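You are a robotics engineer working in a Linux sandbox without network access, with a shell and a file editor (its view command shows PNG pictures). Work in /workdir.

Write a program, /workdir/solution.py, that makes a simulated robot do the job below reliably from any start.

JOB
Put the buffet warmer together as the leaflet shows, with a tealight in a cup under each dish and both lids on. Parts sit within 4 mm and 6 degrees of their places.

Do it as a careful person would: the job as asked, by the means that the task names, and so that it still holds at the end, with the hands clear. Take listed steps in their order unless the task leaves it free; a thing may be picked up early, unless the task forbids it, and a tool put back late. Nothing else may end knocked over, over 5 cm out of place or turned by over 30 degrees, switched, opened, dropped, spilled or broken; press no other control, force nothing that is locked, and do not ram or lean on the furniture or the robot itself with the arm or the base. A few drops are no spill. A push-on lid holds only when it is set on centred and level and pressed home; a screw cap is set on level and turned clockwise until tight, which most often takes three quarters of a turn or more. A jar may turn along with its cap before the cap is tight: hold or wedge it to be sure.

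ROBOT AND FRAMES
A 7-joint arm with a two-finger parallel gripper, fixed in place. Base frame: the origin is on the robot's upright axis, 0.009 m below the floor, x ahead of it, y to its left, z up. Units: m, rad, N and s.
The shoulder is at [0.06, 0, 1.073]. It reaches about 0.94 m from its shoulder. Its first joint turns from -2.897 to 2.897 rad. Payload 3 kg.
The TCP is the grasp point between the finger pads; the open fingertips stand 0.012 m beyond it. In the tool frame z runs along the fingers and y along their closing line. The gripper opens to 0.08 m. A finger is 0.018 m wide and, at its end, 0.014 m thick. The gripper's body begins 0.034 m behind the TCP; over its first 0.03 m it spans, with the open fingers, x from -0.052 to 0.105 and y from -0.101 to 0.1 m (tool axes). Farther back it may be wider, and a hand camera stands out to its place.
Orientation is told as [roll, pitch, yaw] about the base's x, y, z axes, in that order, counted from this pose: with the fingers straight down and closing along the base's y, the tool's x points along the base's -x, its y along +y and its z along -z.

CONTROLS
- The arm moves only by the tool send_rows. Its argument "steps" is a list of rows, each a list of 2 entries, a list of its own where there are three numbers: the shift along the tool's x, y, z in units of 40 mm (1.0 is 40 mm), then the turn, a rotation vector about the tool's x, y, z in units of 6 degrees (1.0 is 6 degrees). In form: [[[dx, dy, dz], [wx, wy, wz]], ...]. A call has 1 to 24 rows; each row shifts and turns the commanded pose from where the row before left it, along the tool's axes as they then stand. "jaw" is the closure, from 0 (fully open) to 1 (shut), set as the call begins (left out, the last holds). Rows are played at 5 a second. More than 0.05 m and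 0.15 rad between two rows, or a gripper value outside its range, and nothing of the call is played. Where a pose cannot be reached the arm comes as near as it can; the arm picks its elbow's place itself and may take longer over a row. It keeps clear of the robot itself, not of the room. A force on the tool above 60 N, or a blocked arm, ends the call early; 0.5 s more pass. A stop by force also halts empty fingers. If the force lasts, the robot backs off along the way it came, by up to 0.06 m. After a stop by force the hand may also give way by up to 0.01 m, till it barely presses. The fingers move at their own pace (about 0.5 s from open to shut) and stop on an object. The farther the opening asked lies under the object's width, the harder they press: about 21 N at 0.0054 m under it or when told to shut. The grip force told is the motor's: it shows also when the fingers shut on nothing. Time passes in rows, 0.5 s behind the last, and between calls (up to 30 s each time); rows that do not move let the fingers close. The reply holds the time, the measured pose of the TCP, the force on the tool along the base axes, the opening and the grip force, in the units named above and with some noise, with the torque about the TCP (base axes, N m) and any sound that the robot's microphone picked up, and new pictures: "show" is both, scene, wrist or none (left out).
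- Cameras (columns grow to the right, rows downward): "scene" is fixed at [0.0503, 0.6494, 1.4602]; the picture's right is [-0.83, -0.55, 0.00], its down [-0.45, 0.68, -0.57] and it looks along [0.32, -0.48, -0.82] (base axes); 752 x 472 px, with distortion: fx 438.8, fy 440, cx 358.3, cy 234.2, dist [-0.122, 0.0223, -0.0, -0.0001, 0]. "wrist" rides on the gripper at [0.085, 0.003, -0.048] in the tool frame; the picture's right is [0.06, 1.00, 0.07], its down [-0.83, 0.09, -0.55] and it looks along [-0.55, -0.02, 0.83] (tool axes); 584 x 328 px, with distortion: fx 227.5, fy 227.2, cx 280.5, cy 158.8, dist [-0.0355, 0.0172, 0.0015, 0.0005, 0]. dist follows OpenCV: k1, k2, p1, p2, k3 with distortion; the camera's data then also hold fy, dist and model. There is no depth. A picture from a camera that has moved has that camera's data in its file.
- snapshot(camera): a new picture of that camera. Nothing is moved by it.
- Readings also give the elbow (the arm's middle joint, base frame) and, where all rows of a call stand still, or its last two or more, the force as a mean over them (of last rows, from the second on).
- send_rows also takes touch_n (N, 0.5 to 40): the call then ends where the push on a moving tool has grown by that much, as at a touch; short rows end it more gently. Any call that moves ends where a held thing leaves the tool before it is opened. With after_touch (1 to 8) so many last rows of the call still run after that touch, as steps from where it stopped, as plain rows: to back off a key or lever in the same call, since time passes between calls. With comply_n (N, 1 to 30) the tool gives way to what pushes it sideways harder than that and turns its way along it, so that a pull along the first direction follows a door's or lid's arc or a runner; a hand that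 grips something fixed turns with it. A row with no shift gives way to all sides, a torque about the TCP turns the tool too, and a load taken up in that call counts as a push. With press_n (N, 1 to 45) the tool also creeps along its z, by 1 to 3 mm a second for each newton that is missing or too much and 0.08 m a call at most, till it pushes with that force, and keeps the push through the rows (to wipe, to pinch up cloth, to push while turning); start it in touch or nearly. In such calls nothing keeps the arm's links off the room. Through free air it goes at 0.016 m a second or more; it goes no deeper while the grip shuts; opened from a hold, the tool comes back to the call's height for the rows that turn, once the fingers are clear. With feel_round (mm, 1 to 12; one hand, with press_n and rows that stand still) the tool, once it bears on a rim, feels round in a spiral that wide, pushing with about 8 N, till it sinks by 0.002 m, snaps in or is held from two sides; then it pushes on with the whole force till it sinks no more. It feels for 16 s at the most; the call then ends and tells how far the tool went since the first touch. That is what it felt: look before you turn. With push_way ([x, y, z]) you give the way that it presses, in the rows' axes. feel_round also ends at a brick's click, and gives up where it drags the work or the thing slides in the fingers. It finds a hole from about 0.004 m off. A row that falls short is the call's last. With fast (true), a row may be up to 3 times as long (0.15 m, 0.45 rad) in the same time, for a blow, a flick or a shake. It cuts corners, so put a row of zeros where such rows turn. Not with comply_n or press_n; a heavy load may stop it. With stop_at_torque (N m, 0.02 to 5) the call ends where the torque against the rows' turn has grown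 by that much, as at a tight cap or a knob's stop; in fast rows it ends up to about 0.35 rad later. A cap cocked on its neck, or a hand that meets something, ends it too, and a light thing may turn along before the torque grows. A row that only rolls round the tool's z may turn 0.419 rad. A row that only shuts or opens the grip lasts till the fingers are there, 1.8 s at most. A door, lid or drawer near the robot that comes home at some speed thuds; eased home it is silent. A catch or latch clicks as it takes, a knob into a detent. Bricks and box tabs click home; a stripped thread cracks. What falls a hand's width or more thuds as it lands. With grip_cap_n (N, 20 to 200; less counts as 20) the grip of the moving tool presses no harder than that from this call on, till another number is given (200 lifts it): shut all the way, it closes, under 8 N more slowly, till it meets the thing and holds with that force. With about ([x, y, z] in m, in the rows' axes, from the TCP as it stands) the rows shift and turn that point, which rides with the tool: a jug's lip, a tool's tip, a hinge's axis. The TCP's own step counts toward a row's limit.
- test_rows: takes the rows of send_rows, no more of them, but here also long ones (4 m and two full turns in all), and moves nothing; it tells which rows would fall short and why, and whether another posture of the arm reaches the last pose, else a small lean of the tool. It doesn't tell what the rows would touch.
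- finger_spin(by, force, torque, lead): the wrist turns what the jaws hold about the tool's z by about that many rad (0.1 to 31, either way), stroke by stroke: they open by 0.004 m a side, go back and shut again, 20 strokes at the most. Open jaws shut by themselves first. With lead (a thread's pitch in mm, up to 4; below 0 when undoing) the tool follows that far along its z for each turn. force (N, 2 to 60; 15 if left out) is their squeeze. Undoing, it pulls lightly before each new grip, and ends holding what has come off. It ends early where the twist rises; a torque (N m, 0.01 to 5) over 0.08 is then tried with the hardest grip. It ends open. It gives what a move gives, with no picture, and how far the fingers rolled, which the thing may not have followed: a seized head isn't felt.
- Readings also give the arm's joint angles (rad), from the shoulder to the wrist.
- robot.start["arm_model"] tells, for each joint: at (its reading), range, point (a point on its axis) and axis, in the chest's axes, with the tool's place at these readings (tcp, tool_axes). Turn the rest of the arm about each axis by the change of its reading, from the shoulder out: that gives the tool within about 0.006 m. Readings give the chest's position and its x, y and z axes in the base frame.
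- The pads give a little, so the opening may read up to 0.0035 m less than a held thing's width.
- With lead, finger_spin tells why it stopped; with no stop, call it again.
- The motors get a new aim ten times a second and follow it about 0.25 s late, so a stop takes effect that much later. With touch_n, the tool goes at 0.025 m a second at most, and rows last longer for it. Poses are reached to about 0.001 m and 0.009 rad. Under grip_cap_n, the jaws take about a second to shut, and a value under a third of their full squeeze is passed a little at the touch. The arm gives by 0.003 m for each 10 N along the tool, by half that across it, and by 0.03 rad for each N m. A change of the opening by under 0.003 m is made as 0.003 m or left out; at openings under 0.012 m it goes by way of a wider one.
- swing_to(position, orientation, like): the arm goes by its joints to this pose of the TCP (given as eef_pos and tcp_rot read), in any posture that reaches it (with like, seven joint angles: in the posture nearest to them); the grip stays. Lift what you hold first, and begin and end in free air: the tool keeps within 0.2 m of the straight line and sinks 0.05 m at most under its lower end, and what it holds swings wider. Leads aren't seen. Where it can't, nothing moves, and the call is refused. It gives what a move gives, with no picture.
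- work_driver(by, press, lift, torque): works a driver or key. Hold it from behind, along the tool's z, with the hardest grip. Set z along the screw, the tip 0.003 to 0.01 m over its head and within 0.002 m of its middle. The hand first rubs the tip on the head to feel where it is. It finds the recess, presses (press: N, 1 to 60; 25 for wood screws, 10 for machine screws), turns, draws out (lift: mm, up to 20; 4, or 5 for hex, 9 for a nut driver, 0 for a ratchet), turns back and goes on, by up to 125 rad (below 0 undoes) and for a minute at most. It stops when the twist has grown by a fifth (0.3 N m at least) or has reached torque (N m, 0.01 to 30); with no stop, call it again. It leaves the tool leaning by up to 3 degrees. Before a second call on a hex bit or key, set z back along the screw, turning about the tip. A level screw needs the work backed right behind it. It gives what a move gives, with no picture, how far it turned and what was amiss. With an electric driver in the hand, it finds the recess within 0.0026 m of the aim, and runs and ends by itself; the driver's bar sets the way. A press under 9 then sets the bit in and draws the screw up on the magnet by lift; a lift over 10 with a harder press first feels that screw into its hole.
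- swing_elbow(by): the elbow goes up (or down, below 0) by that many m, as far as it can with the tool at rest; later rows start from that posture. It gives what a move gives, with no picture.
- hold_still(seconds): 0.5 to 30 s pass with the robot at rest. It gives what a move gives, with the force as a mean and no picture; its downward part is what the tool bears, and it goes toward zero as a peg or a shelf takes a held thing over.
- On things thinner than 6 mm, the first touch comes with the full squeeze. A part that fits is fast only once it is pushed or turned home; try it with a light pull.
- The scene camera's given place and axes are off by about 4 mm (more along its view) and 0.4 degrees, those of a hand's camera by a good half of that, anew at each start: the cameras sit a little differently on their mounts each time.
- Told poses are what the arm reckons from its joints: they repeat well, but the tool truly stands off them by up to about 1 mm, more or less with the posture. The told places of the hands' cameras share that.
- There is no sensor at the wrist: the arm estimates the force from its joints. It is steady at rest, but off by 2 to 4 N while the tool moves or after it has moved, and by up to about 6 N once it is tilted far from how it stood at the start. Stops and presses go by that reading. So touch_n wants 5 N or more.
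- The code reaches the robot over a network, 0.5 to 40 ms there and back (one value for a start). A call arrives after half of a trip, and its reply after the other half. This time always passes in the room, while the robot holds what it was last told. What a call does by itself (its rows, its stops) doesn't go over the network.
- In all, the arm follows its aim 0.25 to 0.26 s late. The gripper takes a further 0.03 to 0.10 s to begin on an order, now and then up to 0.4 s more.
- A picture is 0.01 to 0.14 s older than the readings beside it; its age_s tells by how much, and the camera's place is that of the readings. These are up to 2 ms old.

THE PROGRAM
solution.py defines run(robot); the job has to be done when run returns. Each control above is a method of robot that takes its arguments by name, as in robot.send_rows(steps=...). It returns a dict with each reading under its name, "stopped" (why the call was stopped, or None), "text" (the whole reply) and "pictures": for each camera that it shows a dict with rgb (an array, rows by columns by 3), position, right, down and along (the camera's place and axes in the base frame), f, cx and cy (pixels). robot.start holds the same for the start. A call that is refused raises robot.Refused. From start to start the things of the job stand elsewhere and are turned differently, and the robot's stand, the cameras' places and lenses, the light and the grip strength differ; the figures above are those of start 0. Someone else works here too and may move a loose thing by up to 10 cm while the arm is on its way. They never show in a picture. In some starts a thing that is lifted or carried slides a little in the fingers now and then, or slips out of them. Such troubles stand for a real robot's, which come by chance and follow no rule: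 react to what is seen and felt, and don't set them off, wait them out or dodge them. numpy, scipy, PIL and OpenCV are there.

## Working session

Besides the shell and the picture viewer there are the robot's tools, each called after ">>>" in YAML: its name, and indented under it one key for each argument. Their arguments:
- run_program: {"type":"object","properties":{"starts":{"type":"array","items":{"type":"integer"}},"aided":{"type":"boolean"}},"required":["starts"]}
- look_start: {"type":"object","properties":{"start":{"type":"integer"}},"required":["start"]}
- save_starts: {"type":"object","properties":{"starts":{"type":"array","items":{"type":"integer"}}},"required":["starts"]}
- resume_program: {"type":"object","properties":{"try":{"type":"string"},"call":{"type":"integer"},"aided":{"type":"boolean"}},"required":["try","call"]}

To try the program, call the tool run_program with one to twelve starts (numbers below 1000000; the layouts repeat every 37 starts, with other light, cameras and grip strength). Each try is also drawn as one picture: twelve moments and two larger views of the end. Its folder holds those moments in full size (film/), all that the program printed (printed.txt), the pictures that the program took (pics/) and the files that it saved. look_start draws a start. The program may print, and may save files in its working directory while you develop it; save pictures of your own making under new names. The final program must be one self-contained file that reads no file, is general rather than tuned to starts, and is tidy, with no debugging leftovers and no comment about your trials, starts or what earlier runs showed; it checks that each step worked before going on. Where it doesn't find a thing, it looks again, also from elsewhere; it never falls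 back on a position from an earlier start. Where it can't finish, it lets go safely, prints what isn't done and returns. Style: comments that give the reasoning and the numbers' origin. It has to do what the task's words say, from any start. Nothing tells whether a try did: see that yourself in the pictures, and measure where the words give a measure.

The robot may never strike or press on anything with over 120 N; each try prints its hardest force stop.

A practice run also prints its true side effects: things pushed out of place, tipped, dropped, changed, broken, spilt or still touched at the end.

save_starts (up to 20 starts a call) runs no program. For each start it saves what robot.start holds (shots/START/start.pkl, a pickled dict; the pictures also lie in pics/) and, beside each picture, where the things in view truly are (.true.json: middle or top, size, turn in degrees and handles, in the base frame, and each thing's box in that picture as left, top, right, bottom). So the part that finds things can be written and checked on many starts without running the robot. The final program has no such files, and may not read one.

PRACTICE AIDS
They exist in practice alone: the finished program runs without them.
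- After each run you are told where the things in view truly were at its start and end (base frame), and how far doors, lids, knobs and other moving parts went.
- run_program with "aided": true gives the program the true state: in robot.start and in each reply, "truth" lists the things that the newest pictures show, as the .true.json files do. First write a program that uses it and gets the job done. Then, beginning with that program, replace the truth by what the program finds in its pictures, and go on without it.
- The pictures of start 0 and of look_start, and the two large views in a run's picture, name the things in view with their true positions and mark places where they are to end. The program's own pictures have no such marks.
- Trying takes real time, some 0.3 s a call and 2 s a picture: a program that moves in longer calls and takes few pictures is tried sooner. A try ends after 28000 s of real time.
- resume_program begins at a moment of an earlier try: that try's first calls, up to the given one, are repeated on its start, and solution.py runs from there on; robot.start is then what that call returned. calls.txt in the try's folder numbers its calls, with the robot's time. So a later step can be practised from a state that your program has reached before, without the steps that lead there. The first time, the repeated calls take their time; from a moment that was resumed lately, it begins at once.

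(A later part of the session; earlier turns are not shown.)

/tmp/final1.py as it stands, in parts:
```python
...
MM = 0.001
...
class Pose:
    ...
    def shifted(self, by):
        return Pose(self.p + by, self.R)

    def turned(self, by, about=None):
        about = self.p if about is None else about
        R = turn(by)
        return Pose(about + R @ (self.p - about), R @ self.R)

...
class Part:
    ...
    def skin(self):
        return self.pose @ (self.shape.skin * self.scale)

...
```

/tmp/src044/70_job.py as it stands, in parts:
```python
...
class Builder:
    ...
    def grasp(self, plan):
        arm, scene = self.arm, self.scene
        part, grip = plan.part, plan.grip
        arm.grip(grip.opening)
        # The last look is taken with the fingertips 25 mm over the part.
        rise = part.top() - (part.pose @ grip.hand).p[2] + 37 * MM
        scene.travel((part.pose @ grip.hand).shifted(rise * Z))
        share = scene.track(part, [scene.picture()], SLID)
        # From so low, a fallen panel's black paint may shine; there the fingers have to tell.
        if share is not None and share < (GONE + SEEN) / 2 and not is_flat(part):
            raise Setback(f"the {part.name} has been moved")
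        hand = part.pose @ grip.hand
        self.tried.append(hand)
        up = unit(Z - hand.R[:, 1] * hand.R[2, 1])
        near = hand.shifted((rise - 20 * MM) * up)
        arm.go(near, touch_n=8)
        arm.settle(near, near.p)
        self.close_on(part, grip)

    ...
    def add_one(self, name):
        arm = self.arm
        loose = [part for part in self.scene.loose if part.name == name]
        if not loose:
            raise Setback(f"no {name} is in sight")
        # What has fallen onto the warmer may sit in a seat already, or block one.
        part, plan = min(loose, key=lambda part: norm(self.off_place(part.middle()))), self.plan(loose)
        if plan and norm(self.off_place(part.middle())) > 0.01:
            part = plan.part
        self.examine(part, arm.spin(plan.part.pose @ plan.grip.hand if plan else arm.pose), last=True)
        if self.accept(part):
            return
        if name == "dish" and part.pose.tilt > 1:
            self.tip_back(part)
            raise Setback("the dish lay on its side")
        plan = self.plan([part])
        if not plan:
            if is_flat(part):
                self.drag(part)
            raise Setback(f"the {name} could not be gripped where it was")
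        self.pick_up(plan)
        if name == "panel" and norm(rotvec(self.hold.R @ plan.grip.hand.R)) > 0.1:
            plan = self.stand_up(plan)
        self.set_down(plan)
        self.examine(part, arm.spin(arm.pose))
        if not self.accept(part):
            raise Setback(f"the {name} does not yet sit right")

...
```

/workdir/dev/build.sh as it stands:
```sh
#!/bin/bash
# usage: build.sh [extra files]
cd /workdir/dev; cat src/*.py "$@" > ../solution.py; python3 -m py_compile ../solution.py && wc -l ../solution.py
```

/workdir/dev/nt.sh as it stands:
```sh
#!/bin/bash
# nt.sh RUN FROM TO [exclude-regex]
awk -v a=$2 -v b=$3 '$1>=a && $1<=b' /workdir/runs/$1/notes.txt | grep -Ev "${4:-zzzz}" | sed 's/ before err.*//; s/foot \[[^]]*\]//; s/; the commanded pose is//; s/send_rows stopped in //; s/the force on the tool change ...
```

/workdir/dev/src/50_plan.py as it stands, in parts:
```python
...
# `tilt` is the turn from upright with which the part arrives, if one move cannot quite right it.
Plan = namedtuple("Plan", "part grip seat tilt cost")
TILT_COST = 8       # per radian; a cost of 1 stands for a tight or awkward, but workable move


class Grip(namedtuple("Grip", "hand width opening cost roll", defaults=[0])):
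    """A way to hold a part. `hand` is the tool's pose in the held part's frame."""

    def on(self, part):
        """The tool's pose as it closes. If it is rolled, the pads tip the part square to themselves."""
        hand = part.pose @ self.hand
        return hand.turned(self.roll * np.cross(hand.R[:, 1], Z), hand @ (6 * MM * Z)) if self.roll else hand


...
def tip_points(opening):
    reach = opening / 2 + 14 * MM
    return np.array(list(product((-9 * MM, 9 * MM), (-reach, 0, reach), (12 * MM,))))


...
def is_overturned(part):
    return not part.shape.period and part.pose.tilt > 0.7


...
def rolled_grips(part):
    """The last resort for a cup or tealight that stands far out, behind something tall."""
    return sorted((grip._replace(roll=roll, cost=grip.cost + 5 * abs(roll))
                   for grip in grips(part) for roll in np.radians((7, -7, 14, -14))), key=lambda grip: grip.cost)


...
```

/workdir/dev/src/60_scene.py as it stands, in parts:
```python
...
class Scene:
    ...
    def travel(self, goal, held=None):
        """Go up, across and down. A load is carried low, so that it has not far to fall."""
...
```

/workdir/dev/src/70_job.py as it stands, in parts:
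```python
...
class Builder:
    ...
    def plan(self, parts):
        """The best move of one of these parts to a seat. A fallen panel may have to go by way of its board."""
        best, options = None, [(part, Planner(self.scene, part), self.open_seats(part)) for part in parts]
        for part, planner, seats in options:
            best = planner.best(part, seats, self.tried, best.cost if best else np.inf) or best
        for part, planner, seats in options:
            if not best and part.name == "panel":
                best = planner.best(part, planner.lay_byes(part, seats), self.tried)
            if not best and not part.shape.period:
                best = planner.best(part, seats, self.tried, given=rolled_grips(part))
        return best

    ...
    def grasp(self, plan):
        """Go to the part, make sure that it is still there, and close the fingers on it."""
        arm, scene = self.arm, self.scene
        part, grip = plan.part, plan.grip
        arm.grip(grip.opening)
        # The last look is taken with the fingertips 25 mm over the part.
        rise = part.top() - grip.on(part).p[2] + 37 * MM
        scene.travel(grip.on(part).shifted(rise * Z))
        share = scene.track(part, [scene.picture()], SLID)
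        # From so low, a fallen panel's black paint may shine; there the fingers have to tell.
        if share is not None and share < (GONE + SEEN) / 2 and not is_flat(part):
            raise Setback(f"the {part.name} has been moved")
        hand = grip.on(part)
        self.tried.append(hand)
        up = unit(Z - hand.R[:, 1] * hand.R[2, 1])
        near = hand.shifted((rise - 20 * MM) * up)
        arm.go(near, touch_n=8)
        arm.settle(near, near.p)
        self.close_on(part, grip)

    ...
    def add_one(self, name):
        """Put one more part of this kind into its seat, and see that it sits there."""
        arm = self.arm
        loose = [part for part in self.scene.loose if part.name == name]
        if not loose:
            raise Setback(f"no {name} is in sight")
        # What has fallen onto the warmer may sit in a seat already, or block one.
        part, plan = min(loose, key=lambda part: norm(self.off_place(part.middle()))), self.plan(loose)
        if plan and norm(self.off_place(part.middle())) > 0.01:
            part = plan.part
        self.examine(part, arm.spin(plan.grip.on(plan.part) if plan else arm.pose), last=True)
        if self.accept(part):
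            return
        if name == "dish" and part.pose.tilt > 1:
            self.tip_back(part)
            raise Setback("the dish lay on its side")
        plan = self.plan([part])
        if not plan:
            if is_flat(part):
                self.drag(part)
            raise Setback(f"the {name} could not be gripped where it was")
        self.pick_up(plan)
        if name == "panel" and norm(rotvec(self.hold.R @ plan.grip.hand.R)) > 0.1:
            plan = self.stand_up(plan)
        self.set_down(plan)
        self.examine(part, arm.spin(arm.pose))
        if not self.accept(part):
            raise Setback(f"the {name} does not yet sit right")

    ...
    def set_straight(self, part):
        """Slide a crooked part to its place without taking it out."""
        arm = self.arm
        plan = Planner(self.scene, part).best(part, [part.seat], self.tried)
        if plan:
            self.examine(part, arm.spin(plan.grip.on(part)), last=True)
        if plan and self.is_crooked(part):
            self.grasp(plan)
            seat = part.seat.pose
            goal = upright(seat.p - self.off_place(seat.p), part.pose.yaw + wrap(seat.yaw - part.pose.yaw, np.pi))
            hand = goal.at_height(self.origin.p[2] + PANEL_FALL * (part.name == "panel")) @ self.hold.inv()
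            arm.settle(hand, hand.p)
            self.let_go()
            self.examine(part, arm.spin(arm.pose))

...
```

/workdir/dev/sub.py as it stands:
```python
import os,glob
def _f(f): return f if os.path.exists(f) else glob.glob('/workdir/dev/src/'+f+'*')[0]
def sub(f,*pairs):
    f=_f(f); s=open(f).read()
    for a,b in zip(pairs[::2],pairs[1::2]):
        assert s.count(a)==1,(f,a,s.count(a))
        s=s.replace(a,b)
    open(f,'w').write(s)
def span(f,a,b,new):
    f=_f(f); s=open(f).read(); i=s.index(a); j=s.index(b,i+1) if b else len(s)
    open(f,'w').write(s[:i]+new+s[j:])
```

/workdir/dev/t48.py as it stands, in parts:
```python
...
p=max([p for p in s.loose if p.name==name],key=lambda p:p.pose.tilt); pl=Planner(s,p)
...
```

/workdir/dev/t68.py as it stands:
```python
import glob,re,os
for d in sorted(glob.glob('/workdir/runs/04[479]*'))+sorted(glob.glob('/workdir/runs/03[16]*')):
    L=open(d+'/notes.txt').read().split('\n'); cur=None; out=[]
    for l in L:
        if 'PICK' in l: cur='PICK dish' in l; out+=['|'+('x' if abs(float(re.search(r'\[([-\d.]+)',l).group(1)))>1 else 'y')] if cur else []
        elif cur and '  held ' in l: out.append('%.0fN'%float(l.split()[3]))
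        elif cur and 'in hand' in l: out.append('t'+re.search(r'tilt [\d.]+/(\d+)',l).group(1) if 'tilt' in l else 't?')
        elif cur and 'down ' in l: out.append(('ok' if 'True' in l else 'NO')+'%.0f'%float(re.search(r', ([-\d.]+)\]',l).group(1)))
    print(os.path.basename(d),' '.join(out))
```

>>> run_program:
  starts: [28,26,23,1027,1019,1020,1021,1022,1023,1024,1025,1028]
  aided: true

```text
start 28: the program ran to its end; ended at 1244 s after 658 calls; force stops 0; side effects: none; picture: runs/056_start28/film.png
truly, at the start (base frame, m): warmer base middle [0.638, 0.474, 0.745], turned -59.0 degrees; top frame middle [0.502, 0.337, 0.746], turned -45.0 degrees; side panel middle [0.78, 0.212, 0.791], turned 144.0 degrees; burner cup middle [0.658, 0.162, 0.747], turned -54.0 degrees; tealight middle [0.881, 0.175, 0.743], turned -95.0 degrees; small steel dish middle [0.367, 0.718, 0.763], turned -106.0 degrees; small steel lid middle [0.472, 0.633, 0.755], turned 139.0 degrees; side panel middle [0.817, 0.267, 0.791], turned -46.0 degrees; burner cup middle [0.767, 0.07, 0.739], turned 2.0 degrees; tealight middle [0.695, 0.215, 0.751], turned -103.0 degrees; small steel dish middle [0.375, 0.519, 0.763], turned 136.0 degrees; small steel lid middle [0.258, 0.607, 0.755], turned 36.0 degrees; slotted board middle [0.748, 0.201, 0.743], turned -47.0 degrees
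truly, at the end (base frame, m): warmer base middle [0.638, 0.474, 0.745], turned -59.0 degrees; top frame middle [0.638, 0.473, 0.848], turned -59.0 degrees; side panel middle [0.698, 0.375, 0.792], turned -149.0 degrees; burner cup middle [0.666, 0.428, 0.748], turned -55.0 degrees; small steel dish middle [0.666, 0.428, 0.815], turned 121.0 degrees; small steel lid middle [0.611, 0.52, 0.849], turned 121.0 degrees; side panel middle [0.577, 0.573, 0.792], turned 31.0 degrees; burner cup middle [0.611, 0.52, 0.748], turned 89.0 degrees; small steel dish middle [0.612, 0.52, 0.815], turned 121.0 degrees; small steel lid middle [0.667, 0.429, 0.849], turned -59.0 degrees; serving board middle [0.375, 0.634, 0.736], turned -42.0 degrees; buffet warmer leaflet middle [0.905, 0.569, 0.865], turned -37.0 degrees
213 Setback: the tealight does not go into its seat.
444 Setback: the panel has been moved.
655 The buffet warmer is complete.
658 c -0,0,z17 1,1,z17|t 1,1,z25 1,-0,z25|p -0,0,z63 -0,-1,z63|f 1,-1,z122|d -0,0,z87 1,1,z87|l 1,1,z123 -1,2,z123

start 26: the program ran to its end; ended at 826 s after 466 calls; force stops 0; side effects: none; picture: runs/056_start26/film.png
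truly, at the start (base frame, m): warmer base middle [0.569, 0.496, 0.745], turned -55.0 degrees; top frame middle [0.41, 0.376, 0.746], turned -48.0 degrees; side panel middle [0.721, 0.295, 0.792], turned 134.0 degrees; burner cup middle [0.582, 0.223, 0.747], turned 56.0 degrees; tealight middle [0.811, 0.208, 0.743], turned -39.0 degrees; small steel dish middle [0.171, 0.701, 0.764], turned -109.0 degrees; small steel lid middle [0.312, 0.77, 0.756], turned -150.0 degrees; side panel middle [0.741, 0.315, 0.792], turned 125.0 degrees; burner cup middle [0.625, 0.291, 0.747], turned -138.0 degrees; tealight middle [0.691, 0.183, 0.751], turned 83.0 degrees; small steel dish middle [0.373, 0.649, 0.764], turned -140.0 degrees; small steel lid middle [0.263, 0.567, 0.756], turned 133.0 degrees; slotted board middle [0.687, 0.261, 0.743], turned -46.0 degrees
truly, at the end (base frame, m): warmer base middle [0.569, 0.497, 0.745], turned -55.0 degrees; top frame middle [0.57, 0.497, 0.849], turned -55.0 degrees; side panel middle [0.503, 0.593, 0.793], turned -145.0 degrees; burner cup middle [0.601, 0.451, 0.748], turned 111.0 degrees; small steel dish middle [0.538, 0.54, 0.816], turned 125.0 degrees; small steel lid middle [0.6, 0.452, 0.85], turned 125.0 degrees; side panel middle [0.636, 0.4, 0.793], turned -145.0 degrees; burner cup middle [0.538, 0.541, 0.748], turned -124.0 degrees; small steel dish middle [0.6, 0.453, 0.816], turned 125.0 degrees; small steel lid middle [0.538, 0.54, 0.85], turned 125.0 degrees; serving board middle [0.271, 0.653, 0.736], turned -53.0 degrees; buffet warmer leaflet middle [0.814, 0.64, 0.865], turned -22.0 degrees
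146 Setback: the tealight has been moved.
463 The buffet warmer is complete.
466 c 1,-0,z17 1,-0,z17|t 1,-0,z25 1,-0,z25|p 0,1,z64 1,-1,z64|f 1,1,z122|d 2,-1,z88 -1,0,z88|l 0,-0,z123 2,-1,z123

start 23: the program ran to its end; ended at 911 s after 509 calls; force stops 0; side effects: none; picture: runs/056_start23/film.png
truly, at the start (base frame, m): warmer base middle [0.737, 0.169, 0.746], turned -77.0 degrees; top frame middle [0.554, 0.133, 0.748], turned -79.0 degrees; side panel middle [0.724, -0.095, 0.792], turned 81.0 degrees; burner cup middle [0.598, -0.088, 0.749], turned 63.0 degrees; tealight middle [0.683, -0.093, 0.752], turned -84.0 degrees; small steel dish middle [0.536, 0.505, 0.765], turned 113.0 degrees; small steel lid middle [0.74, 0.567, 0.757], turned 167.0 degrees; side panel middle [0.787, -0.105, 0.792], turned 92.0 degrees; burner cup middle [0.65, -0.231, 0.741], turned -133.0 degrees; tealight middle [0.653, -0.167, 0.752], turned -41.0 degrees; small steel dish middle [0.701, 0.39, 0.765], turned 65.0 degrees; small steel lid middle [0.552, 0.367, 0.757], turned 167.0 degrees; slotted board middle [0.694, -0.108, 0.745], turned -88.0 degrees
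truly, at the end (base frame, m): warmer base middle [0.737, 0.169, 0.746], turned -77.0 degrees; top frame middle [0.737, 0.169, 0.847], turned -77.0 degrees; side panel middle [0.763, 0.058, 0.793], turned 13.0 degrees; burner cup middle [0.75, 0.117, 0.75], turned 79.0 degrees; small steel dish middle [0.723, 0.221, 0.815], turned 103.0 degrees; small steel lid middle [0.723, 0.22, 0.848], turned -78.0 degrees; side panel middle [0.712, 0.279, 0.793], turned -167.0 degrees; burner cup middle [0.725, 0.22, 0.75], turned -23.0 degrees; small steel dish middle [0.749, 0.117, 0.815], turned 104.0 degrees; small steel lid middle [0.75, 0.116, 0.848], turned 105.0 degrees; serving board middle [0.625, 0.466, 0.738], turned -76.0 degrees; buffet warmer leaflet middle [0.998, 0.092, 0.867], turned -88.0 degrees
106 Setback: the part slipped out of the fingers.
126 Setback: the tealight has been moved.
506 The buffet warmer is complete.
509 c 1,1,z17 1,-0,z17|t -0,0,z25 1,1,z25|p 1,0,z64 0,0,z64|f 0,0,z122|d -1,-2,z87 0,-0,z87|l 0,-2,z123 2,1,z123

start 1027: the program ran to its end; ended at 878 s after 489 calls; force stops 0; side effects: none; picture: runs/056_start1027/film.png
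truly, at the start (base frame, m): warmer base middle [0.638, 0.474, 0.745], turned -59.0 degrees; top frame middle [0.502, 0.337, 0.746], turned -45.0 degrees; side panel middle [0.78, 0.212, 0.791], turned 144.0 degrees; burner cup middle [0.658, 0.162, 0.747], turned -54.0 degrees; tealight middle [0.88, 0.175, 0.743], turned -95.0 degrees; small steel dish middle [0.367, 0.718, 0.763], turned -106.0 degrees; small steel lid middle [0.472, 0.633, 0.755], turned 139.0 degrees; side panel middle [0.817, 0.267, 0.791], turned -46.0 degrees; burner cup middle [0.767, 0.07, 0.739], turned 2.0 degrees; tealight middle [0.695, 0.215, 0.751], turned -103.0 degrees; small steel dish middle [0.375, 0.519, 0.763], turned 136.0 degrees; small steel lid middle [0.258, 0.607, 0.755], turned 36.0 degrees; serving board middle [0.375, 0.634, 0.736], turned -42.0 degrees
truly, at the end (base frame, m): warmer base middle [0.639, 0.474, 0.745], turned -59.0 degrees; top frame middle [0.64, 0.474, 0.848], turned -59.0 degrees; side panel middle [0.7, 0.376, 0.792], turned -149.0 degrees; small steel dish middle [0.668, 0.427, 0.815], turned 121.0 degrees; small steel lid middle [0.612, 0.521, 0.849], turned 121.0 degrees; side panel middle [0.579, 0.573, 0.792], turned 31.0 degrees; small steel dish middle [0.612, 0.521, 0.815], turned 122.0 degrees; small steel lid middle [0.668, 0.428, 0.849], turned -59.0 degrees; serving board middle [0.375, 0.634, 0.736], turned -42.0 degrees; buffet warmer leaflet middle [0.905, 0.569, 0.865], turned -37.0 degrees
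486 The buffet warmer is complete.
489 c 0,-0,z17 1,-0,z17|t 0,-0,z25 -1,-1,z25|p -0,2,z63 0,-0,z63|f 1,1,z122|d 1,1,z87 -0,1,z87|l -0,1,z123 0,1,z123

start 1019: the program ran to its end; ended at 819 s after 462 calls; force stops 0; side effects: none; picture: runs/056_start1019/film.png
truly, at the start (base frame, m): warmer base middle [0.545, 0.373, 0.762], turned -53.0 degrees; top frame middle [0.4, 0.254, 0.763], turned -44.0 degrees; side panel middle [0.69, 0.133, 0.81], turned -34.0 degrees; burner cup middle [0.578, 0.012, 0.764], turned 12.0 degrees; tealight middle [0.551, 0.149, 0.768], turned 165.0 degrees; small steel dish middle [0.291, 0.63, 0.781], turned -66.0 degrees; small steel lid middle [0.379, 0.539, 0.773], turned 117.0 degrees; side panel middle [0.729, 0.183, 0.81], turned 125.0 degrees; burner cup middle [0.732, 0.029, 0.756], turned -47.0 degrees; tealight middle [0.665, 0.095, 0.768], turned 31.0 degrees; small steel dish middle [0.15, 0.582, 0.781], turned -62.0 degrees; small steel lid middle [0.205, 0.459, 0.773], turned -68.0 degrees; slotted board middle [0.637, 0.115, 0.76], turned -56.0 degrees; serving board middle [0.261, 0.554, 0.753], turned -62.0 degrees
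truly, at the end (base frame, m): warmer base middle [0.545, 0.373, 0.762], turned -53.0 degrees; top frame middle [0.546, 0.373, 0.869], turned -52.0 degrees; side panel middle [0.618, 0.278, 0.811], turned 37.0 degrees; burner cup middle [0.511, 0.418, 0.765], turned 75.0 degrees; tealight middle [0.511, 0.419, 0.773], turned -166.0 degrees; small steel dish middle [0.511, 0.418, 0.835], turned -52.0 degrees; small steel lid middle [0.579, 0.329, 0.87], turned 127.0 degrees; side panel middle [0.472, 0.469, 0.811], turned -143.0 degrees; burner cup middle [0.579, 0.329, 0.765], turned -12.0 degrees; tealight middle [0.578, 0.329, 0.773], turned -47.0 degrees; small steel dish middle [0.579, 0.33, 0.835], turned -52.0 degrees; small steel lid middle [0.511, 0.419, 0.87], turned -52.0 degrees; serving board middle [0.261, 0.554, 0.753], turned -62.0 degrees; buffet warmer leaflet middle [0.763, 0.546, 0.881], turned -34.0 degrees
66 Setback: the cup has been moved.
459 The buffet warmer is complete.
462 c -0,-0,z16 -1,1,z16|t -1,1,z24 -1,-0,z24|p -0,1,z63 -0,-1,z63|f 1,1,z122|d -0,-0,z87 -1,1,z87|l -1,1,z123 -1,1,z123

start 1020: the program ran to its end; ended at 802 s after 455 calls; force stops 0; side effects: none; picture: runs/056_start1020/film.png
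truly, at the start (base frame, m): warmer base middle [0.77, 0.137, 0.753], turned -85.0 degrees; top frame middle [0.575, 0.136, 0.754], turned -89.0 degrees; side panel middle [0.735, -0.111, 0.802], turned 91.0 degrees; burner cup middle [0.676, -0.323, 0.747], turned 27.0 degrees; tealight middle [0.651, -0.073, 0.759], turned 116.0 degrees; small steel dish middle [0.595, 0.553, 0.773], turned -169.0 degrees; small steel lid middle [0.793, 0.492, 0.764], turned -79.0 degrees; side panel middle [0.781, -0.12, 0.802], turned 96.0 degrees; burner cup middle [0.797, -0.238, 0.747], turned 9.0 degrees; tealight middle [0.684, -0.227, 0.759], turned 11.0 degrees; small steel dish middle [0.724, 0.364, 0.773], turned 82.0 degrees; small steel lid middle [0.557, 0.416, 0.764], turned -78.0 degrees; slotted board middle [0.707, -0.139, 0.751], turned -77.0 degrees
truly, at the end (base frame, m): warmer base middle [0.77, 0.137, 0.753], turned -85.0 degrees; top frame middle [0.771, 0.137, 0.861], turned -85.0 degrees; side panel middle [0.759, 0.259, 0.803], turned -175.0 degrees; burner cup middle [0.775, 0.081, 0.756], turned 64.0 degrees; tealight middle [0.765, 0.194, 0.764], turned 151.0 degrees; small steel dish middle [0.768, 0.193, 0.827], turned -86.0 degrees; small steel lid middle [0.776, 0.081, 0.863], turned -85.0 degrees; side panel middle [0.78, 0.016, 0.803], turned -175.0 degrees; burner cup middle [0.765, 0.194, 0.756], turned -86.0 degrees; tealight middle [0.775, 0.08, 0.764], turned 13.0 degrees; small steel dish middle [0.776, 0.08, 0.827], turned 95.0 degrees; small steel lid middle [0.766, 0.193, 0.863], turned -85.0 degrees; serving board middle [0.657, 0.463, 0.744], turned -102.0 degrees; buffet warmer leaflet middle [0.963, 0.077, 0.872], turned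 -86.0 degrees
452 The buffet warmer is complete.
455 c -1,0,z17 -0,-0,z17|t -0,-0,z25 0,0,z25|p -0,-0,z64 -1,-1,z64|f 0,1,z122|d 1,3,z88 0,1,z88|l -1,1,z124 1,1,z124

start 1021: the program ran to its end; ended at 768 s after 439 calls; force stops 0; side effects: none; picture: runs/056_start1021/film.png
truly, at the start (base frame, m): warmer base middle [0.456, 0.519, 0.756], turned -48.0 degrees; top frame middle [0.35, 0.387, 0.757], turned -51.0 degrees; side panel middle [0.625, 0.303, 0.802], turned 154.0 degrees; burner cup middle [0.529, 0.277, 0.758], turned 13.0 degrees; tealight middle [0.509, 0.226, 0.762], turned 74.0 degrees; small steel dish middle [0.17, 0.822, 0.775], turned 94.0 degrees; small steel lid middle [0.049, 0.678, 0.767], turned 178.0 degrees; side panel middle [0.667, 0.335, 0.802], turned 128.0 degrees; burner cup middle [0.671, 0.188, 0.751], turned 34.0 degrees; tealight middle [0.597, 0.253, 0.762], turned -73.0 degrees; small steel dish middle [0.171, 0.587, 0.775], turned -18.0 degrees; small steel lid middle [0.277, 0.683, 0.767], turned 129.0 degrees; slotted board middle [0.592, 0.277, 0.755], turned -52.0 degrees
truly, at the end (base frame, m): warmer base middle [0.456, 0.519, 0.756], turned -48.0 degrees; top frame middle [0.456, 0.518, 0.859], turned -48.0 degrees; side panel middle [0.533, 0.433, 0.803], turned -138.0 degrees; small steel dish middle [0.421, 0.559, 0.827], turned 132.0 degrees; small steel lid middle [0.492, 0.477, 0.86], turned 132.0 degrees; side panel middle [0.38, 0.606, 0.803], turned -138.0 degrees; small steel dish middle [0.493, 0.477, 0.827], turned -48.0 degrees; small steel lid middle [0.42, 0.559, 0.86], turned 132.0 degrees; serving board middle [0.158, 0.692, 0.747], turned -45.0 degrees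; buffet warmer leaflet middle [0.65, 0.717, 0.876], turned -55.0 degrees
436 The buffet warmer is complete.
439 c 1,1,z17 1,1,z17|t 1,0,z25 2,0,z25|p -0,-0,z63 -0,2,z63|f 1,-1,z123|d 1,1,z89 2,-1,z89|l 1,-1,z124 0,0,z124

start 1022: the program ran to its end; ended at 774 s after 437 calls; force stops 0; side effects: none; picture: runs/056_start1022/film.png
truly, at the start (base frame, m): warmer base middle [0.737, 0.169, 0.746], turned -77.0 degrees; top frame middle [0.554, 0.133, 0.748], turned -79.0 degrees; side panel middle [0.724, -0.095, 0.792], turned 81.0 degrees; burner cup middle [0.598, -0.088, 0.749], turned 63.0 degrees; tealight middle [0.683, -0.093, 0.752], turned -84.0 degrees; small steel dish middle [0.536, 0.505, 0.765], turned 113.0 degrees; small steel lid middle [0.74, 0.567, 0.757], turned 167.0 degrees; side panel middle [0.787, -0.105, 0.792], turned 92.0 degrees; burner cup middle [0.65, -0.231, 0.741], turned -133.0 degrees; tealight middle [0.653, -0.167, 0.752], turned -41.0 degrees; small steel dish middle [0.701, 0.39, 0.765], turned 65.0 degrees; small steel lid middle [0.552, 0.367, 0.757], turned 167.0 degrees; slotted board middle [0.694, -0.108, 0.745], turned -88.0 degrees
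truly, at the end (base frame, m): warmer base middle [0.738, 0.169, 0.746], turned -77.0 degrees; top frame middle [0.738, 0.169, 0.847], turned -77.0 degrees; side panel middle [0.764, 0.059, 0.793], turned 13.0 degrees; burner cup middle [0.749, 0.118, 0.75], turned 74.0 degrees; small steel dish middle [0.726, 0.22, 0.815], turned 104.0 degrees; small steel lid middle [0.726, 0.22, 0.848], turned 103.0 degrees; side panel middle [0.713, 0.279, 0.793], turned -167.0 degrees; burner cup middle [0.725, 0.219, 0.75], turned -29.0 degrees; small steel dish middle [0.749, 0.118, 0.815], turned 103.0 degrees; small steel lid middle [0.749, 0.118, 0.848], turned 103.0 degrees; serving board middle [0.625, 0.466, 0.738], turned -76.0 degrees; buffet warmer leaflet middle [0.998, 0.092, 0.867], turned -88.0 degrees
434 The buffet warmer is complete.
437 c -1,-1,z17 1,-1,z17|t 2,-1,z25 0,-1,z25|p -0,1,z64 0,0,z64|f 0,0,z122|d 1,-0,z87 -1,-1,z87|l 1,-0,z123 -1,-1,z123

start 1023: the program ran to its end; ended at 701 s after 385 calls; force stops 0; side effects: none; picture: runs/056_start1023/film.png
truly, at the start (base frame, m): warmer base middle [0.518, 0.56, 0.744], turned -39.0 degrees; top frame middle [0.399, 0.412, 0.745], turned -47.0 degrees; side panel middle [0.7, 0.318, 0.791], turned 141.0 degrees; burner cup middle [0.591, 0.251, 0.746], turned 43.0 degrees; tealight middle [0.571, 0.305, 0.75], turned -56.0 degrees; small steel dish middle [0.237, 0.61, 0.762], turned -29.0 degrees; small steel lid middle [0.376, 0.727, 0.754], turned 156.0 degrees; side panel middle [0.741, 0.357, 0.791], turned 116.0 degrees; burner cup middle [0.671, 0.211, 0.746], turned -110.0 degrees; tealight middle [0.703, 0.155, 0.742], turned -178.0 degrees; small steel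 dish middle [0.135, 0.709, 0.762], turned -68.0 degrees; small steel lid middle [0.233, 0.811, 0.754], turned -121.0 degrees; slotted board middle [0.672, 0.295, 0.742], turned -44.0 degrees
truly, at the end (base frame, m): warmer base middle [0.518, 0.56, 0.744], turned -39.0 degrees; top frame middle [0.518, 0.56, 0.848], turned -40.0 degrees; side panel middle [0.608, 0.486, 0.792], turned -129.0 degrees; small steel dish middle [0.476, 0.594, 0.815], turned -40.0 degrees; small steel lid middle [0.56, 0.525, 0.849], turned 141.0 degrees; side panel middle [0.428, 0.634, 0.792], turned 51.0 degrees; small steel dish middle [0.56, 0.526, 0.815], turned -39.0 degrees; small steel lid middle [0.476, 0.594, 0.849], turned 140.0 degrees; slotted board middle [0.672, 0.295, 0.742], turned -44.0 degrees; buffet warmer leaflet middle [0.751, 0.686, 0.864], turned -57.0 degrees
382 The buffet warmer is complete.
385 c -1,0,z17 -0,0,z17|t -1,0,z25 -1,-1,z25|p 0,-1,z64 -0,1,z64|f 0,0,z123|d 0,-0,z88 -0,0,z88|l 0,-1,z124 0,-0,z124

start 1024: the program ran to its end; ended at 834 s after 483 calls; force stops 0; side effects: none; picture: runs/056_start1024/film.png
truly, at the start (base frame, m): warmer base middle [0.498, 0.372, 0.745], turned -53.0 degrees; top frame middle [0.373, 0.269, 0.746], turned -47.0 degrees; side panel middle [0.644, 0.121, 0.791], turned 97.0 degrees; burner cup middle [0.536, 0.064, 0.747], turned 134.0 degrees; tealight middle [0.643, -0.019, 0.744], turned -114.0 degrees; small steel dish middle [0.279, 0.733, 0.763], turned 11.0 degrees; small steel lid middle [0.164, 0.574, 0.755], turned 66.0 degrees; side panel middle [0.681, 0.166, 0.791], turned 130.0 degrees; burner cup middle [0.712, 0.033, 0.74], turned -169.0 degrees; tealight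 middle [0.55, 0.177, 0.748], turned -51.0 degrees; small steel dish middle [0.331, 0.57, 0.763], turned -50.0 degrees; small steel lid middle [0.244, 0.462, 0.755], turned 115.0 degrees; slotted board middle [0.61, 0.106, 0.744], turned -50.0 degrees
truly, at the end (base frame, m): warmer base middle [0.498, 0.373, 0.745], turned -53.0 degrees; top frame middle [0.498, 0.372, 0.846], turned -53.0 degrees; side panel middle [0.429, 0.464, 0.792], turned 37.0 degrees; burner cup middle [0.53, 0.33, 0.748], turned 141.0 degrees; small steel dish middle [0.53, 0.329, 0.815], turned -53.0 degrees; small steel lid middle [0.53, 0.33, 0.848], turned -53.0 degrees; side panel middle [0.567, 0.282, 0.792], turned -143.0 degrees; burner cup middle [0.466, 0.415, 0.748], turned 136.0 degrees; small steel dish middle [0.467, 0.415, 0.815], turned 127.0 degrees; small steel lid middle [0.468, 0.415, 0.848], turned 127.0 degrees; serving board middle [0.262, 0.566, 0.736], turned -49.0 degrees
461 Setback: the lid does not yet sit right.
480 The buffet warmer is complete.
483 c 0,-0,z17 1,-0,z17|t 1,-0,z26 0,-0,z26|p -0,-0,z64 0,0,z64|f 1,-1,z122|d 1,-1,z89 1,1,z89|l 0,-0,z124 2,1,z124

start 1025: the program ran to its end; ended at 996 s after 575 calls; force stops 0; side effects: none; picture: runs/056_start1025/film.png
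truly, at the start (base frame, m): warmer base middle [0.569, 0.496, 0.745], turned -55.0 degrees; top frame middle [0.41, 0.376, 0.746], turned -48.0 degrees; side panel middle [0.721, 0.295, 0.792], turned 134.0 degrees; burner cup middle [0.582, 0.223, 0.747], turned 56.0 degrees; tealight middle [0.811, 0.208, 0.743], turned -39.0 degrees; small steel dish middle [0.171, 0.701, 0.764], turned -109.0 degrees; small steel lid middle [0.312, 0.77, 0.756], turned -150.0 degrees; side panel middle [0.741, 0.315, 0.792], turned 125.0 degrees; burner cup middle [0.625, 0.291, 0.747], turned -138.0 degrees; tealight middle [0.691, 0.183, 0.751], turned 83.0 degrees; small steel dish middle [0.373, 0.65, 0.764], turned -140.0 degrees; small steel lid middle [0.263, 0.567, 0.756], turned 133.0 degrees; slotted board middle [0.687, 0.261, 0.743], turned -46.0 degrees
truly, at the end (base frame, m): warmer base middle [0.567, 0.496, 0.745], turned -55.0 degrees; top frame middle [0.567, 0.495, 0.849], turned -55.0 degrees; side panel middle [0.5, 0.591, 0.793], turned -145.0 degrees; burner cup middle [0.536, 0.54, 0.748], turned 119.0 degrees; small steel dish middle [0.535, 0.539, 0.816], turned 125.0 degrees; small steel lid middle [0.599, 0.451, 0.85], turned 125.0 degrees; side panel middle [0.635, 0.4, 0.793], turned -145.0 degrees; burner cup middle [0.599, 0.452, 0.748], turned -137.0 degrees; small steel dish middle [0.598, 0.451, 0.816], turned 125.0 degrees; small steel lid middle [0.535, 0.539, 0.85], turned 125.0 degrees; serving board middle [0.271, 0.653, 0.736], turned -53.0 degrees; buffet warmer leaflet middle [0.814, 0.64, 0.865], turned -22.0 degrees
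354 Setback: the part slipped out of the fingers.
572 The buffet warmer is complete.
575 c 1,-0,z17 -0,1,z17|t -1,-0,z25 -0,1,z25|p 1,-0,z64 1,1,z64|f 1,-1,z122|d 1,-2,z88 0,-0,z88|l 1,0,z123 1,-2,z123

start 1028: the program ran to its end; ended at 729 s after 412 calls; force stops 0; side effects: none; picture: runs/056_start1028/film.png
truly, at the start (base frame, m): warmer base middle [0.419, 0.556, 0.744], turned -56.0 degrees; top frame middle [0.272, 0.454, 0.745], turned -49.0 degrees; side panel middle [0.581, 0.373, 0.79], turned -67.0 degrees; burner cup middle [0.447, 0.294, 0.746], turned -136.0 degrees; tealight middle [0.518, 0.35, 0.75], turned 134.0 degrees; small steel dish middle [0.125, 0.833, 0.763], turned 6.0 degrees; small steel lid middle [0.013, 0.728, 0.755], turned 74.0 degrees; side panel middle [0.61, 0.398, 0.79], turned 119.0 degrees; burner cup middle [0.633, 0.225, 0.739], turned 135.0 degrees; tealight middle [0.516, 0.254, 0.75], turned -55.0 degrees; small steel dish middle [0.09, 0.605, 0.763], turned 39.0 degrees; small steel lid middle [0.214, 0.73, 0.755], turned 118.0 degrees; serving board middle [0.121, 0.725, 0.735], turned -47.0 degrees; slotted board middle [0.549, 0.326, 0.743], turned -40.0 degrees; buffet warmer leaflet middle [0.551, 0.743, 0.864], turned -43.0 degrees
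truly, at the end (base frame, m): warmer base middle [0.419, 0.556, 0.744], turned -56.0 degrees; top frame middle [0.419, 0.556, 0.846], turned -56.0 degrees; side panel middle [0.483, 0.461, 0.791], turned -146.0 degrees; burner cup middle [0.39, 0.6, 0.747], turned -107.0 degrees; small steel dish middle [0.39, 0.6, 0.814], turned 124.0 degrees; small steel lid middle [0.449, 0.512, 0.848], turned -56.0 degrees; side panel middle [0.354, 0.651, 0.791], turned 34.0 degrees; tealight middle [0.389, 0.6, 0.755], turned -11.0 degrees; small steel dish middle [0.448, 0.511, 0.814], turned -56.0 degrees; small steel lid middle [0.39, 0.6, 0.848], turned 124.0 degrees; serving board middle [0.121, 0.725, 0.735], turned -47.0 degrees; buffet warmer leaflet middle [0.551, 0.743, 0.864], turned -43.0 degrees
409 The buffet warmer is complete.
412 c 1,1,z17 -1,-1,z17|t -2,-1,z25 0,-0,z25|p -0,-0,z64 -0,-1,z64|f 0,0,z122|d 1,1,z88 -0,-1,z88|l -0,0,z124 1,1,z124
```

```bash
cd /workdir/dev; ./nt.sh 056_start28 140 275 | cut -c1-150 | head -44; sed -i "s#^for d in .*#for d in sorted(glob.glob('/workdir/runs/056*')):#" t68.py; python3 t68.py | sed 's/_start/_/' | paste - -; ./nt.sh 056_start1020 285 460 | grep -i "dish\|frame" | cut -c1-130 | head -30
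```

```text
142 track tealight 1 0.82 [0.4,-0.2,0.0] err [-1.0,-0.3,0.5] tilt 0.8/0
150   held 0.0357 22.7 [ 0.29   1.436 -0.276  0.607  0.482  0.908  0.897]
152   in hand tealight [-0.0,-0.0,0.0] [-0.  0.  0.]  0.0357 err [0.2,0.3,0.0] tilt 14.9/1
156   in hand tealight [-0.0,-0.0,0.0] [-0.  0.  0.]  0.0357 err [-1.2,0.4,0.7] tilt 0.2/15
156 track cup 1 0.84 [0.1,0.1,0.0] err [-1.0,0.3,-0.1] tilt 0.0/0
158    row 12: touch [0.6087,0.5195,0.775] [-0.3,1.1,2.2] 0.0357
159   down False [-0.1,0.1,5.7] [1.0,0.9,1.4]
162   in hand tealight [-0.0,0.0,0.0] [-0. -0.  0.]  0.0357 err [-0.7,1.1,0.5] tilt 0.2/16
162 track cup 1 0.88 [1.2,-1.2,0.0] err [-0.7,0.1,-0.0] tilt 0.0/0
169    row 10: touch [0.6091,0.5199,0.775] [-1.3,2.2,2.6] 0.0357
170   down False [0.3,0.1,5.8] [-0.9,2.6,1.9]
173   in hand tealight [-0.0,0.0,0.0] [-0.  0. -0.]  0.0357 err [-1.1,0.4,-0.1] tilt 0.2/15
173 track cup 1 0.86 [0.2,0.2,0.0] err [-0.5,0.4,-0.0] tilt 0.0/0
180    row 12: touch [0.6083,0.52,0.7747] [1.7,0.2,0.1] 0.0357
181   down False [-1.1,1.0,5.5] [1.2,1.7,-0.5]
184   in hand tealight [0.5,-0.6,-1.0] [ 0.   0.7 -0. ]  0.0357 err [-1.3,-1.0,1.6] tilt 0.9/15
184 track cup 1 0.85 [-0.2,-0.1,0.0] err [-0.7,0.3,-0.0] tilt 0.0/0
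190    row 9: touch [0.6095,0.5209,0.7753] [-2.7,-1.1,1.8] 0.0357
191   down False [0.9,-0.0,7.0] [-1.6,1.2,1.1]
194   in hand tealight [-0.0,-0.0,0.0] [ 0.  0. -0.]  0.0357 err [-0.9,-0.4,0.9] tilt 0.2/15
194 track cup 1 0.87 [0.3,0.6,0.0] err [-0.5,-0.1,0.0] tilt 0.0/0
201    row 9: touch [0.6089,0.522,0.7748] [0.3,0.7,0.9] 0.0357
202   down False [-0.5,1.9,6.5] [0.4,1.0,0.7]
205   in hand tealight [0.0,-0.0,-0.0] [-0. -0. -0.]  0.0357 err [-1.0,0.3,1.3] tilt 0.2/15
205 track cup 1 0.93 [0.2,0.4,0.0] err [-0.3,0.3,0.0] tilt 0.0/0
211    row 9: touch [0.6096,0.5195,0.777] [2.4,-0.6,0.4] 0.0357
212   down False [1.0,-2.0,8.5] [1.3,0.6,-0.1]
213 Setback: the tealight does not go into its seat.
217   in hand tealight [0.0,0.0,0.0] [-0. -0. -0.]  0.0357 err [-0.6,0.7,1.9] tilt 15.0/0
224    row 13: touch [0.8798,0.174,0.7583] [2.5,2.2,1.2] 0.0357
225   down True [-0.0,-0.2,1.6] [1.1,0.2,0.7]
229 STOCK
241 track tealight 4 0.87 [-2.5,-2.2,-2.5] err [-1.1,-0.2,0.4] tilt 1.4/0
268 stock: missing [] [('dish','err [-0.5,0.2,0.5] tilt 0.2/0')] 83s
275 track tealight 2 0.90 [-0.1,0.0,-0.0] err [-1.1,-0.3,0.6] tilt 0.9/0
275 PICK tealight cost 5.73 [0.0,0.0,22.2] lean [ 0. -5.  0.] q [ 0.22  1.47  0.    0.47 -0.06  1.15  1.  ] ('cup',0)
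056_1019 |x 64N t5 t7 ok1 |x 64N t5 t5 ok-0	056_1020 |x 26N t1 t5 ok1 |y 26N t1 t3 ok1
056_1021 |x 27N t0 t5 ok1 |x 27N t0 t4 ok1	056_1022 |x 29N t3 t5 ok0 |x 29N t2 t5 ok0
056_1023 |x 23N t4 t5 ok0 |x 23N t2 t4 ok1	056_1024 |x 33N t3 t6 ok0 |x 33N t1 t5 ok1
056_1025 |x 50N t5 t5 ok1 |x 50N t5 t4 ok1	056_1027 |x 63N t2 t5 ok1 |x 63N t1 t4 ok1
056_1028 |x 39N t0 t5 ok1 |y 39N t0 t3 ok1	056_23 |x 24N t5 t5 ok-0 |x 23N t6 t6 ok-0
056_26 |x 30N t1 t5 ok1 |x 30N t2 t5 ok2	056_28 |x 23N t1 t5 ok1 |x 23N t1 t5 ok1
291 track frame 2 0.92 [-2.0,-0.5,-0.0] err [0.1,-0.2,-0.0] tilt 0.1/0
291 track frame 2 0.92 [-0.0,0.0,-0.0] err [0.1,-0.2,-0.0] tilt 0.1/0
291   seat frame [-0.3,2.0,-0.0] tilt 0.1 yaw -0.2
296 track frame 2 0.90 [-0.0,-0.0,0.0] err [0.4,-0.3,0.1] tilt 0.1/0
296 PICK frame cost 0.00 [-135.8,0.0,18.0] lean [0. 0. 0.] q [ 0.    0.77  0.    1.47  0.    0.9  -0.08] ('base',0)
299 track frame 1 0.87 [-0.3,0.2,0.1] err [0.1,-0.1,0.2] tilt 0.1/0
316 track frame 2 0.93 [0.1,0.1,-0.5] err [-0.2,0.0,0.0] tilt 0.0/0
322 track dish 2 0.92 [-0.0,0.0,0.0] err [0.1,-0.4,0.0] tilt 0.3/0
322 PICK dish cost 0.04 [47.9,0.0,53.5] lean [0. 0. 0.] q [0.55 1.16 0.   0.91 0.01 1.06 0.69] ('frame',0)
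326 track dish 1 0.81 [-0.0,0.1,0.0] err [0.1,-0.2,0.0] tilt 0.3/0
331   in hand dish [-0.2,0.7,0.3] [ 1.9 -0.4  0. ]  0.0132 err [0.1,-0.5,0.9] tilt 0.6/1
335   in hand dish [0.4,0.1,0.0] [-1.  -0.2 -0. ]  0.013 err [0.5,0.5,0.8] tilt 5.0/5
335 track frame 1 0.88 [-0.1,0.3,0.1] err [-0.2,0.4,0.2] tilt 0.0/0
351 track dish 2 0.90 [0.0,-0.0,-0.0] err [-0.4,0.1,0.1] tilt 0.3/0
351   seat dish [-0.2,0.1,0.1] tilt 0.3 yaw -0.2
357 track dish 2 0.87 [-0.0,0.0,0.0] err [0.4,0.3,-0.4] tilt 0.3/0
357 PICK dish cost 0.42 [0.0,-56.4,53.5] lean [0. 0. 0.] q [ 0.74  0.94  0.    1.34 -0.    0.86  0.55] ('frame',0)
361 track dish 1 0.79 [0.0,0.3,-0.0] err [0.5,0.6,-0.4] tilt 0.3/0
366   in hand dish [-0.8,-0.6,0.3] [-0.8 -0.6  0. ]  0.013 err [2.1,0.2,-0.7] tilt 1.7/1
370   in hand dish [0.2,0.0,0.2] [ 0.3  0.1 -0. ]  0.013 err [-0.2,1.4,-1.0] tilt 3.3/3
370 track frame 1 0.97 [0.1,-0.3,-0.0] err [0.0,-0.3,0.1] tilt 0.0/0
383 track dish 2 0.88 [0.0,-0.0,0.0] err [-0.4,-0.5,0.1] tilt 0.3/0
383   seat dish [-1.2,-1.3,0.2] tilt 0.3 yaw -0.2
389 PICK lid cost 0.01 [0.0,0.0,30.0] lean [0. 0. 0.] q [ 0.7   0.73  0.    1.8  -0.01  0.6   0.14] ('dish',0)
405 track frame 1 0.92 [-0.1,0.3,0.0] err [-0.2,0.1,0.2] tilt 0.1/0
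405 track dish 1 0.91 [-0.1,0.0,-0.0] err [-0.6,-0.2,-0.0] tilt 0.0/0
421 PICK lid cost 2.26 [0.0,0.0,33.0] lean [ -0. -35.   0.] q [ 0.59  1.42  0.    0.72  0.19  0.4  -0.27] ('dish',0)
439 track frame 1 0.86 [0.2,0.6,0.0] err [0.2,0.5,0.1] tilt 0.1/0
439 track dish 1 0.82 [-0.8,-0.2,0.0] err [-0.7,0.5,0.0] tilt 0.0/0
```

```bash
cd /workdir/dev; ./nt.sh 056_start28 130 141 | grep PICK | cut -c1-150;  ./nt.sh 056_start28 276 315 | cut -c1-150 | head; ./nt.sh 056_start1027 100 200 | grep -A8 "PICK tea" | tail -9| cut -c1-150; ./nt.sh 056_start28 229 268 | cut -c1-150; grep survey ../runs/056_start28/notes.txt
```

```text
138 PICK tealight cost 5.21 [0.0,0.0,26.2] lean [0. 0. 0.] q [0.21 1.46 0.   0.47 0.01 1.2  1.08] ('cup',0)
280 track tealight 1 0.89 [0.1,0.0,0.0] err [-1.0,-0.3,0.6] tilt 0.9/0
288   held 0.0367 22.8 [ 0.314  1.452 -0.326  0.606  0.499  0.878  0.796]
290   in hand tealight [-0.0,0.0,0.0] [0. 0. 0.]  0.0367 err [-1.2,1.1,-0.1] tilt 14.7/2
294   in hand tealight [0.0,-0.0,-0.0] [-0. -0. -0.]  0.0367 err [-1.7,-1.3,-0.7] tilt 0.4/12
294 track cup 1 0.87 [-0.0,-0.5,0.0] err [-0.3,-0.2,0.0] tilt 0.0/0
301    row 12: touch [0.61,0.5205,0.7709] [0.2,0.3,0.9] 0.0367
302   down True [-0.7,-0.1,2.3] [1.4,0.6,-0.7]
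311 track tealight 2 0.95 [-0.0,-0.1,0.1] err [-0.7,0.1,0.1] tilt 2.0/0
311   seat tealight [0.1,-0.6,0.6] tilt 2.0 yaw -1.6
136 PICK tealight cost 4.87 [3.7,-4.4,22.2] lean [ 0. -5.  0.] q [ 0.22  1.47  0.    0.47 -0.09  1.16  1.1 ] ('cup',0)
141 track tealight 1 0.90 [0.2,0.4,0.0] err [0.8,-0.6,0.9] tilt 0.4/0
144   held 0.0374 23.0 [ 0.33   1.47  -0.38   0.586  0.501  0.88   0.909]
146   in hand tealight [-0.0,-0.0,0.0] [0. 0. 0.]  0.0374 err [0.6,-0.3,0.8] tilt 13.7/0
150   in hand tealight [0.0,-0.0,-0.0] [ 0.  0. -0.]  0.0374 err [-0.2,0.0,0.1] tilt 0.2/14
150 track cup 1 0.94 [0.1,0.3,0.0] err [-0.0,-0.1,0.4] tilt 0.0/0
156   down True [0.1,0.1,0.7] [1.1,-1.1,3.7]
165 track tealight 2 0.98 [-0.1,0.0,0.0] err [0.2,-0.0,0.1] tilt 0.8/0
165   seat tealight [0.1,-0.1,0.2] tilt 0.8 yaw 60.3
229 STOCK
241 track tealight 4 0.87 [-2.5,-2.2,-2.5] err [-1.1,-0.2,0.4] tilt 1.4/0
268 stock: missing [] [('dish','err [-0.5,0.2,0.5] tilt 0.2/0')] 83s
 26 survey [-0.9, -0.5, 2.7, 2.7, -6.9, -0.4] scale 0.9487 table 0.7321 []
```

```bash
cd /workdir/dev; cat > e.py <<'E'
from sub import sub
sub('50','''Plan = namedtuple("Plan", "part grip seat tilt cost")
TILT_COST = 8       # per radian; a cost of 1 stands for a tight or awkward, but workable move


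class Grip(namedtuple("Grip", "hand width opening cost roll", defaults=[0])):
    """A way to hold a part. `hand` is the tool's pose in the held part's frame."""

    def on(self, part):
        """The tool's pose as it closes. If it is rolled, the pads tip the part square to themselves."""
        hand = part.pose @ self.hand
        return hand.turned(self.roll * np.cross(hand.R[:, 1], Z), hand @ (6 * MM * Z)) if self.roll else hand
''','''Plan = namedtuple("Plan", "part grip seat tilt cost")
TILT_COST = 8       # per radian; a cost of 1 stands for a tight or awkward, but workable move
# A way to hold a part. `hand` is the tool's pose in the part's frame.
Grip = namedtuple("Grip", "hand width opening cost")
''','''    """The last resort for a cup or tealight that stands far out, behind something tall."""
    return sorted((grip._replace(roll=roll, cost=grip.cost + 5 * abs(roll))
                   for grip in grips(part) for roll in np.radians((7, -7, 14, -14))), key=lambda grip: grip.cost)
''','''    """The last resort for a cup or tealight far out behind something tall: one finger higher than the other."""
    rolled, top = [], part.shape.skin[:, 2].max() * part.scale
    for grip, roll in product(grips(part), np.radians((7, -7, 14, -14))):
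        hand = grip.hand.turned(roll * np.cross(grip.hand.R[:, 1], Z), grip.hand @ (6 * MM * Z))
        hand = hand.shifted(max(0, MM - (hand @ tip_points(grip.opening))[:, 2].min()) * Z)
        overlap = top - (hand @ tip_points(0)[1::3])[:, 2].min() - abs(roll) * grip.width / 2
        # The pads would twist a cup's thin wall square to themselves.
        if overlap > 3 * MM and grip.width > 10 * MM:
            rolled.append(grip._replace(hand=hand, cost=grip.cost + 5 * abs(roll)))
    return sorted(rolled, key=lambda grip: grip.cost)
''','hand = grip.on(part)','hand = part.pose @ grip.hand')
s=open('src/70_job.py').read()
for a,b in (('grip.on(part).p[2]','(part.pose @ grip.hand).p[2]'),('scene.travel(grip.on(part).shifted','scene.travel((part.pose @ grip.hand).shifted'),('plan.grip.on(plan.part)','plan.part.pose @ plan.grip.hand'),('plan.grip.on(part)','part.pose @ plan.grip.hand'),('grip.on(part)','part.pose @ grip.hand'),
  ('if not best and not part.shape.period:','if not best and not part.shape.period and not is_overturned(part):')):
    assert a in s,a; s=s.replace(a,b)
open('src/70_job.py','w').write(s)
E
python3 e.py; grep -n "\.on(" src/*.py; cat t48.py | head -30; cat h_few.py
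```

```text
from mkresume import *
run,call=sys.argv[1],int(sys.argv[2]); name=sys.argv[3]; ST=state(run,call,*sys.argv[4:]); R=Run(run)
b=restore(types.SimpleNamespace(start=R.LOG[call][2]),ST); s=b.scene; arm=b.arm
p=max([p for p in s.loose if p.name==name],key=lambda p:p.pose.tilt); pl=Planner(s,p)
def terms(hand,opening,up=0):
    near = pl.points[norm(pl.points - hand @ (-0.1 * Z)) < 0.17]
    q,sp=arm.posture(hand)
    return 'head %.0f hull %.0f body %.0f fing %.1f strain %.1f (spare %.0f q567 %s) ball %.0f'%(pl.headroom(hand@tip_points(opening))*1e3,((hand@pl.hull)[:,2].min()-pl.table-.008)*1e3,distances(near,hand,pl.body).min()*1e3,distances(near,hand.shifted(up*Z),finger_boxes(opening)).min()*1e3,arm.strain(hand),sp*1e3,q[4:].round(1),(pl.cloud.query(arm.wrist_balls(hand))[0].min()-WRIST_RADIUS)*1e3)
if __name__=='__main__':
  for g in grips(p):
    h=p.pose@g.hand
    if -h.R[2,2]>.55 and g.opening-g.width>.01 and abs(h.R[2,1])<.5:
        print((g.hand.p*1e3).round(),'lean %.0f'%np.degrees(split_turn(g.hand.R)[1][1]),terms(h,g.opening))
        if pl.cost(h,g.opening,99)<99:
          for seat in b.free_seats(name):
            for y in (0,np.pi): print('     ',terms(seat.pose@upright((0,0,0),y)@release(p,g.hand,g.width,np.zeros(3))@g.hand,g.width+.01,.007))
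MOST_SETBACKS=4
```

```bash
cd /workdir/dev; ./nt.sh 056_start28 120 138 | cut -c1-100; python3 mkresume.py 056_start28 138; echo "def hook(b): upto(b,'tealight',4)" > h_tea.py; ./build.sh x_log.py x_resume.py h_tea.py
```

```text
121   down True [0.1,-0.1,-0.5] [2.1,0.1,1.0]
130 track tealight 2 0.93 [0.1,-0.1,-0.1] err [-0.5,0.6,-0.2] tilt 2.0/0
130   seat tealight [-0.2,-0.7,0.4] tilt 2.0 yaw 60.5
138 track tealight 2 0.87 [0.0,0.1,-0.2] err [-1.4,-0.1,0.5] tilt 0.8/0
138 PICK tealight cost 5.21 [0.0,0.0,26.2] lean [0. 0. 0.] q [0.21 1.46 0.   0.47 0.01 1.2  1.08] ('
2268 ../solution.py
```

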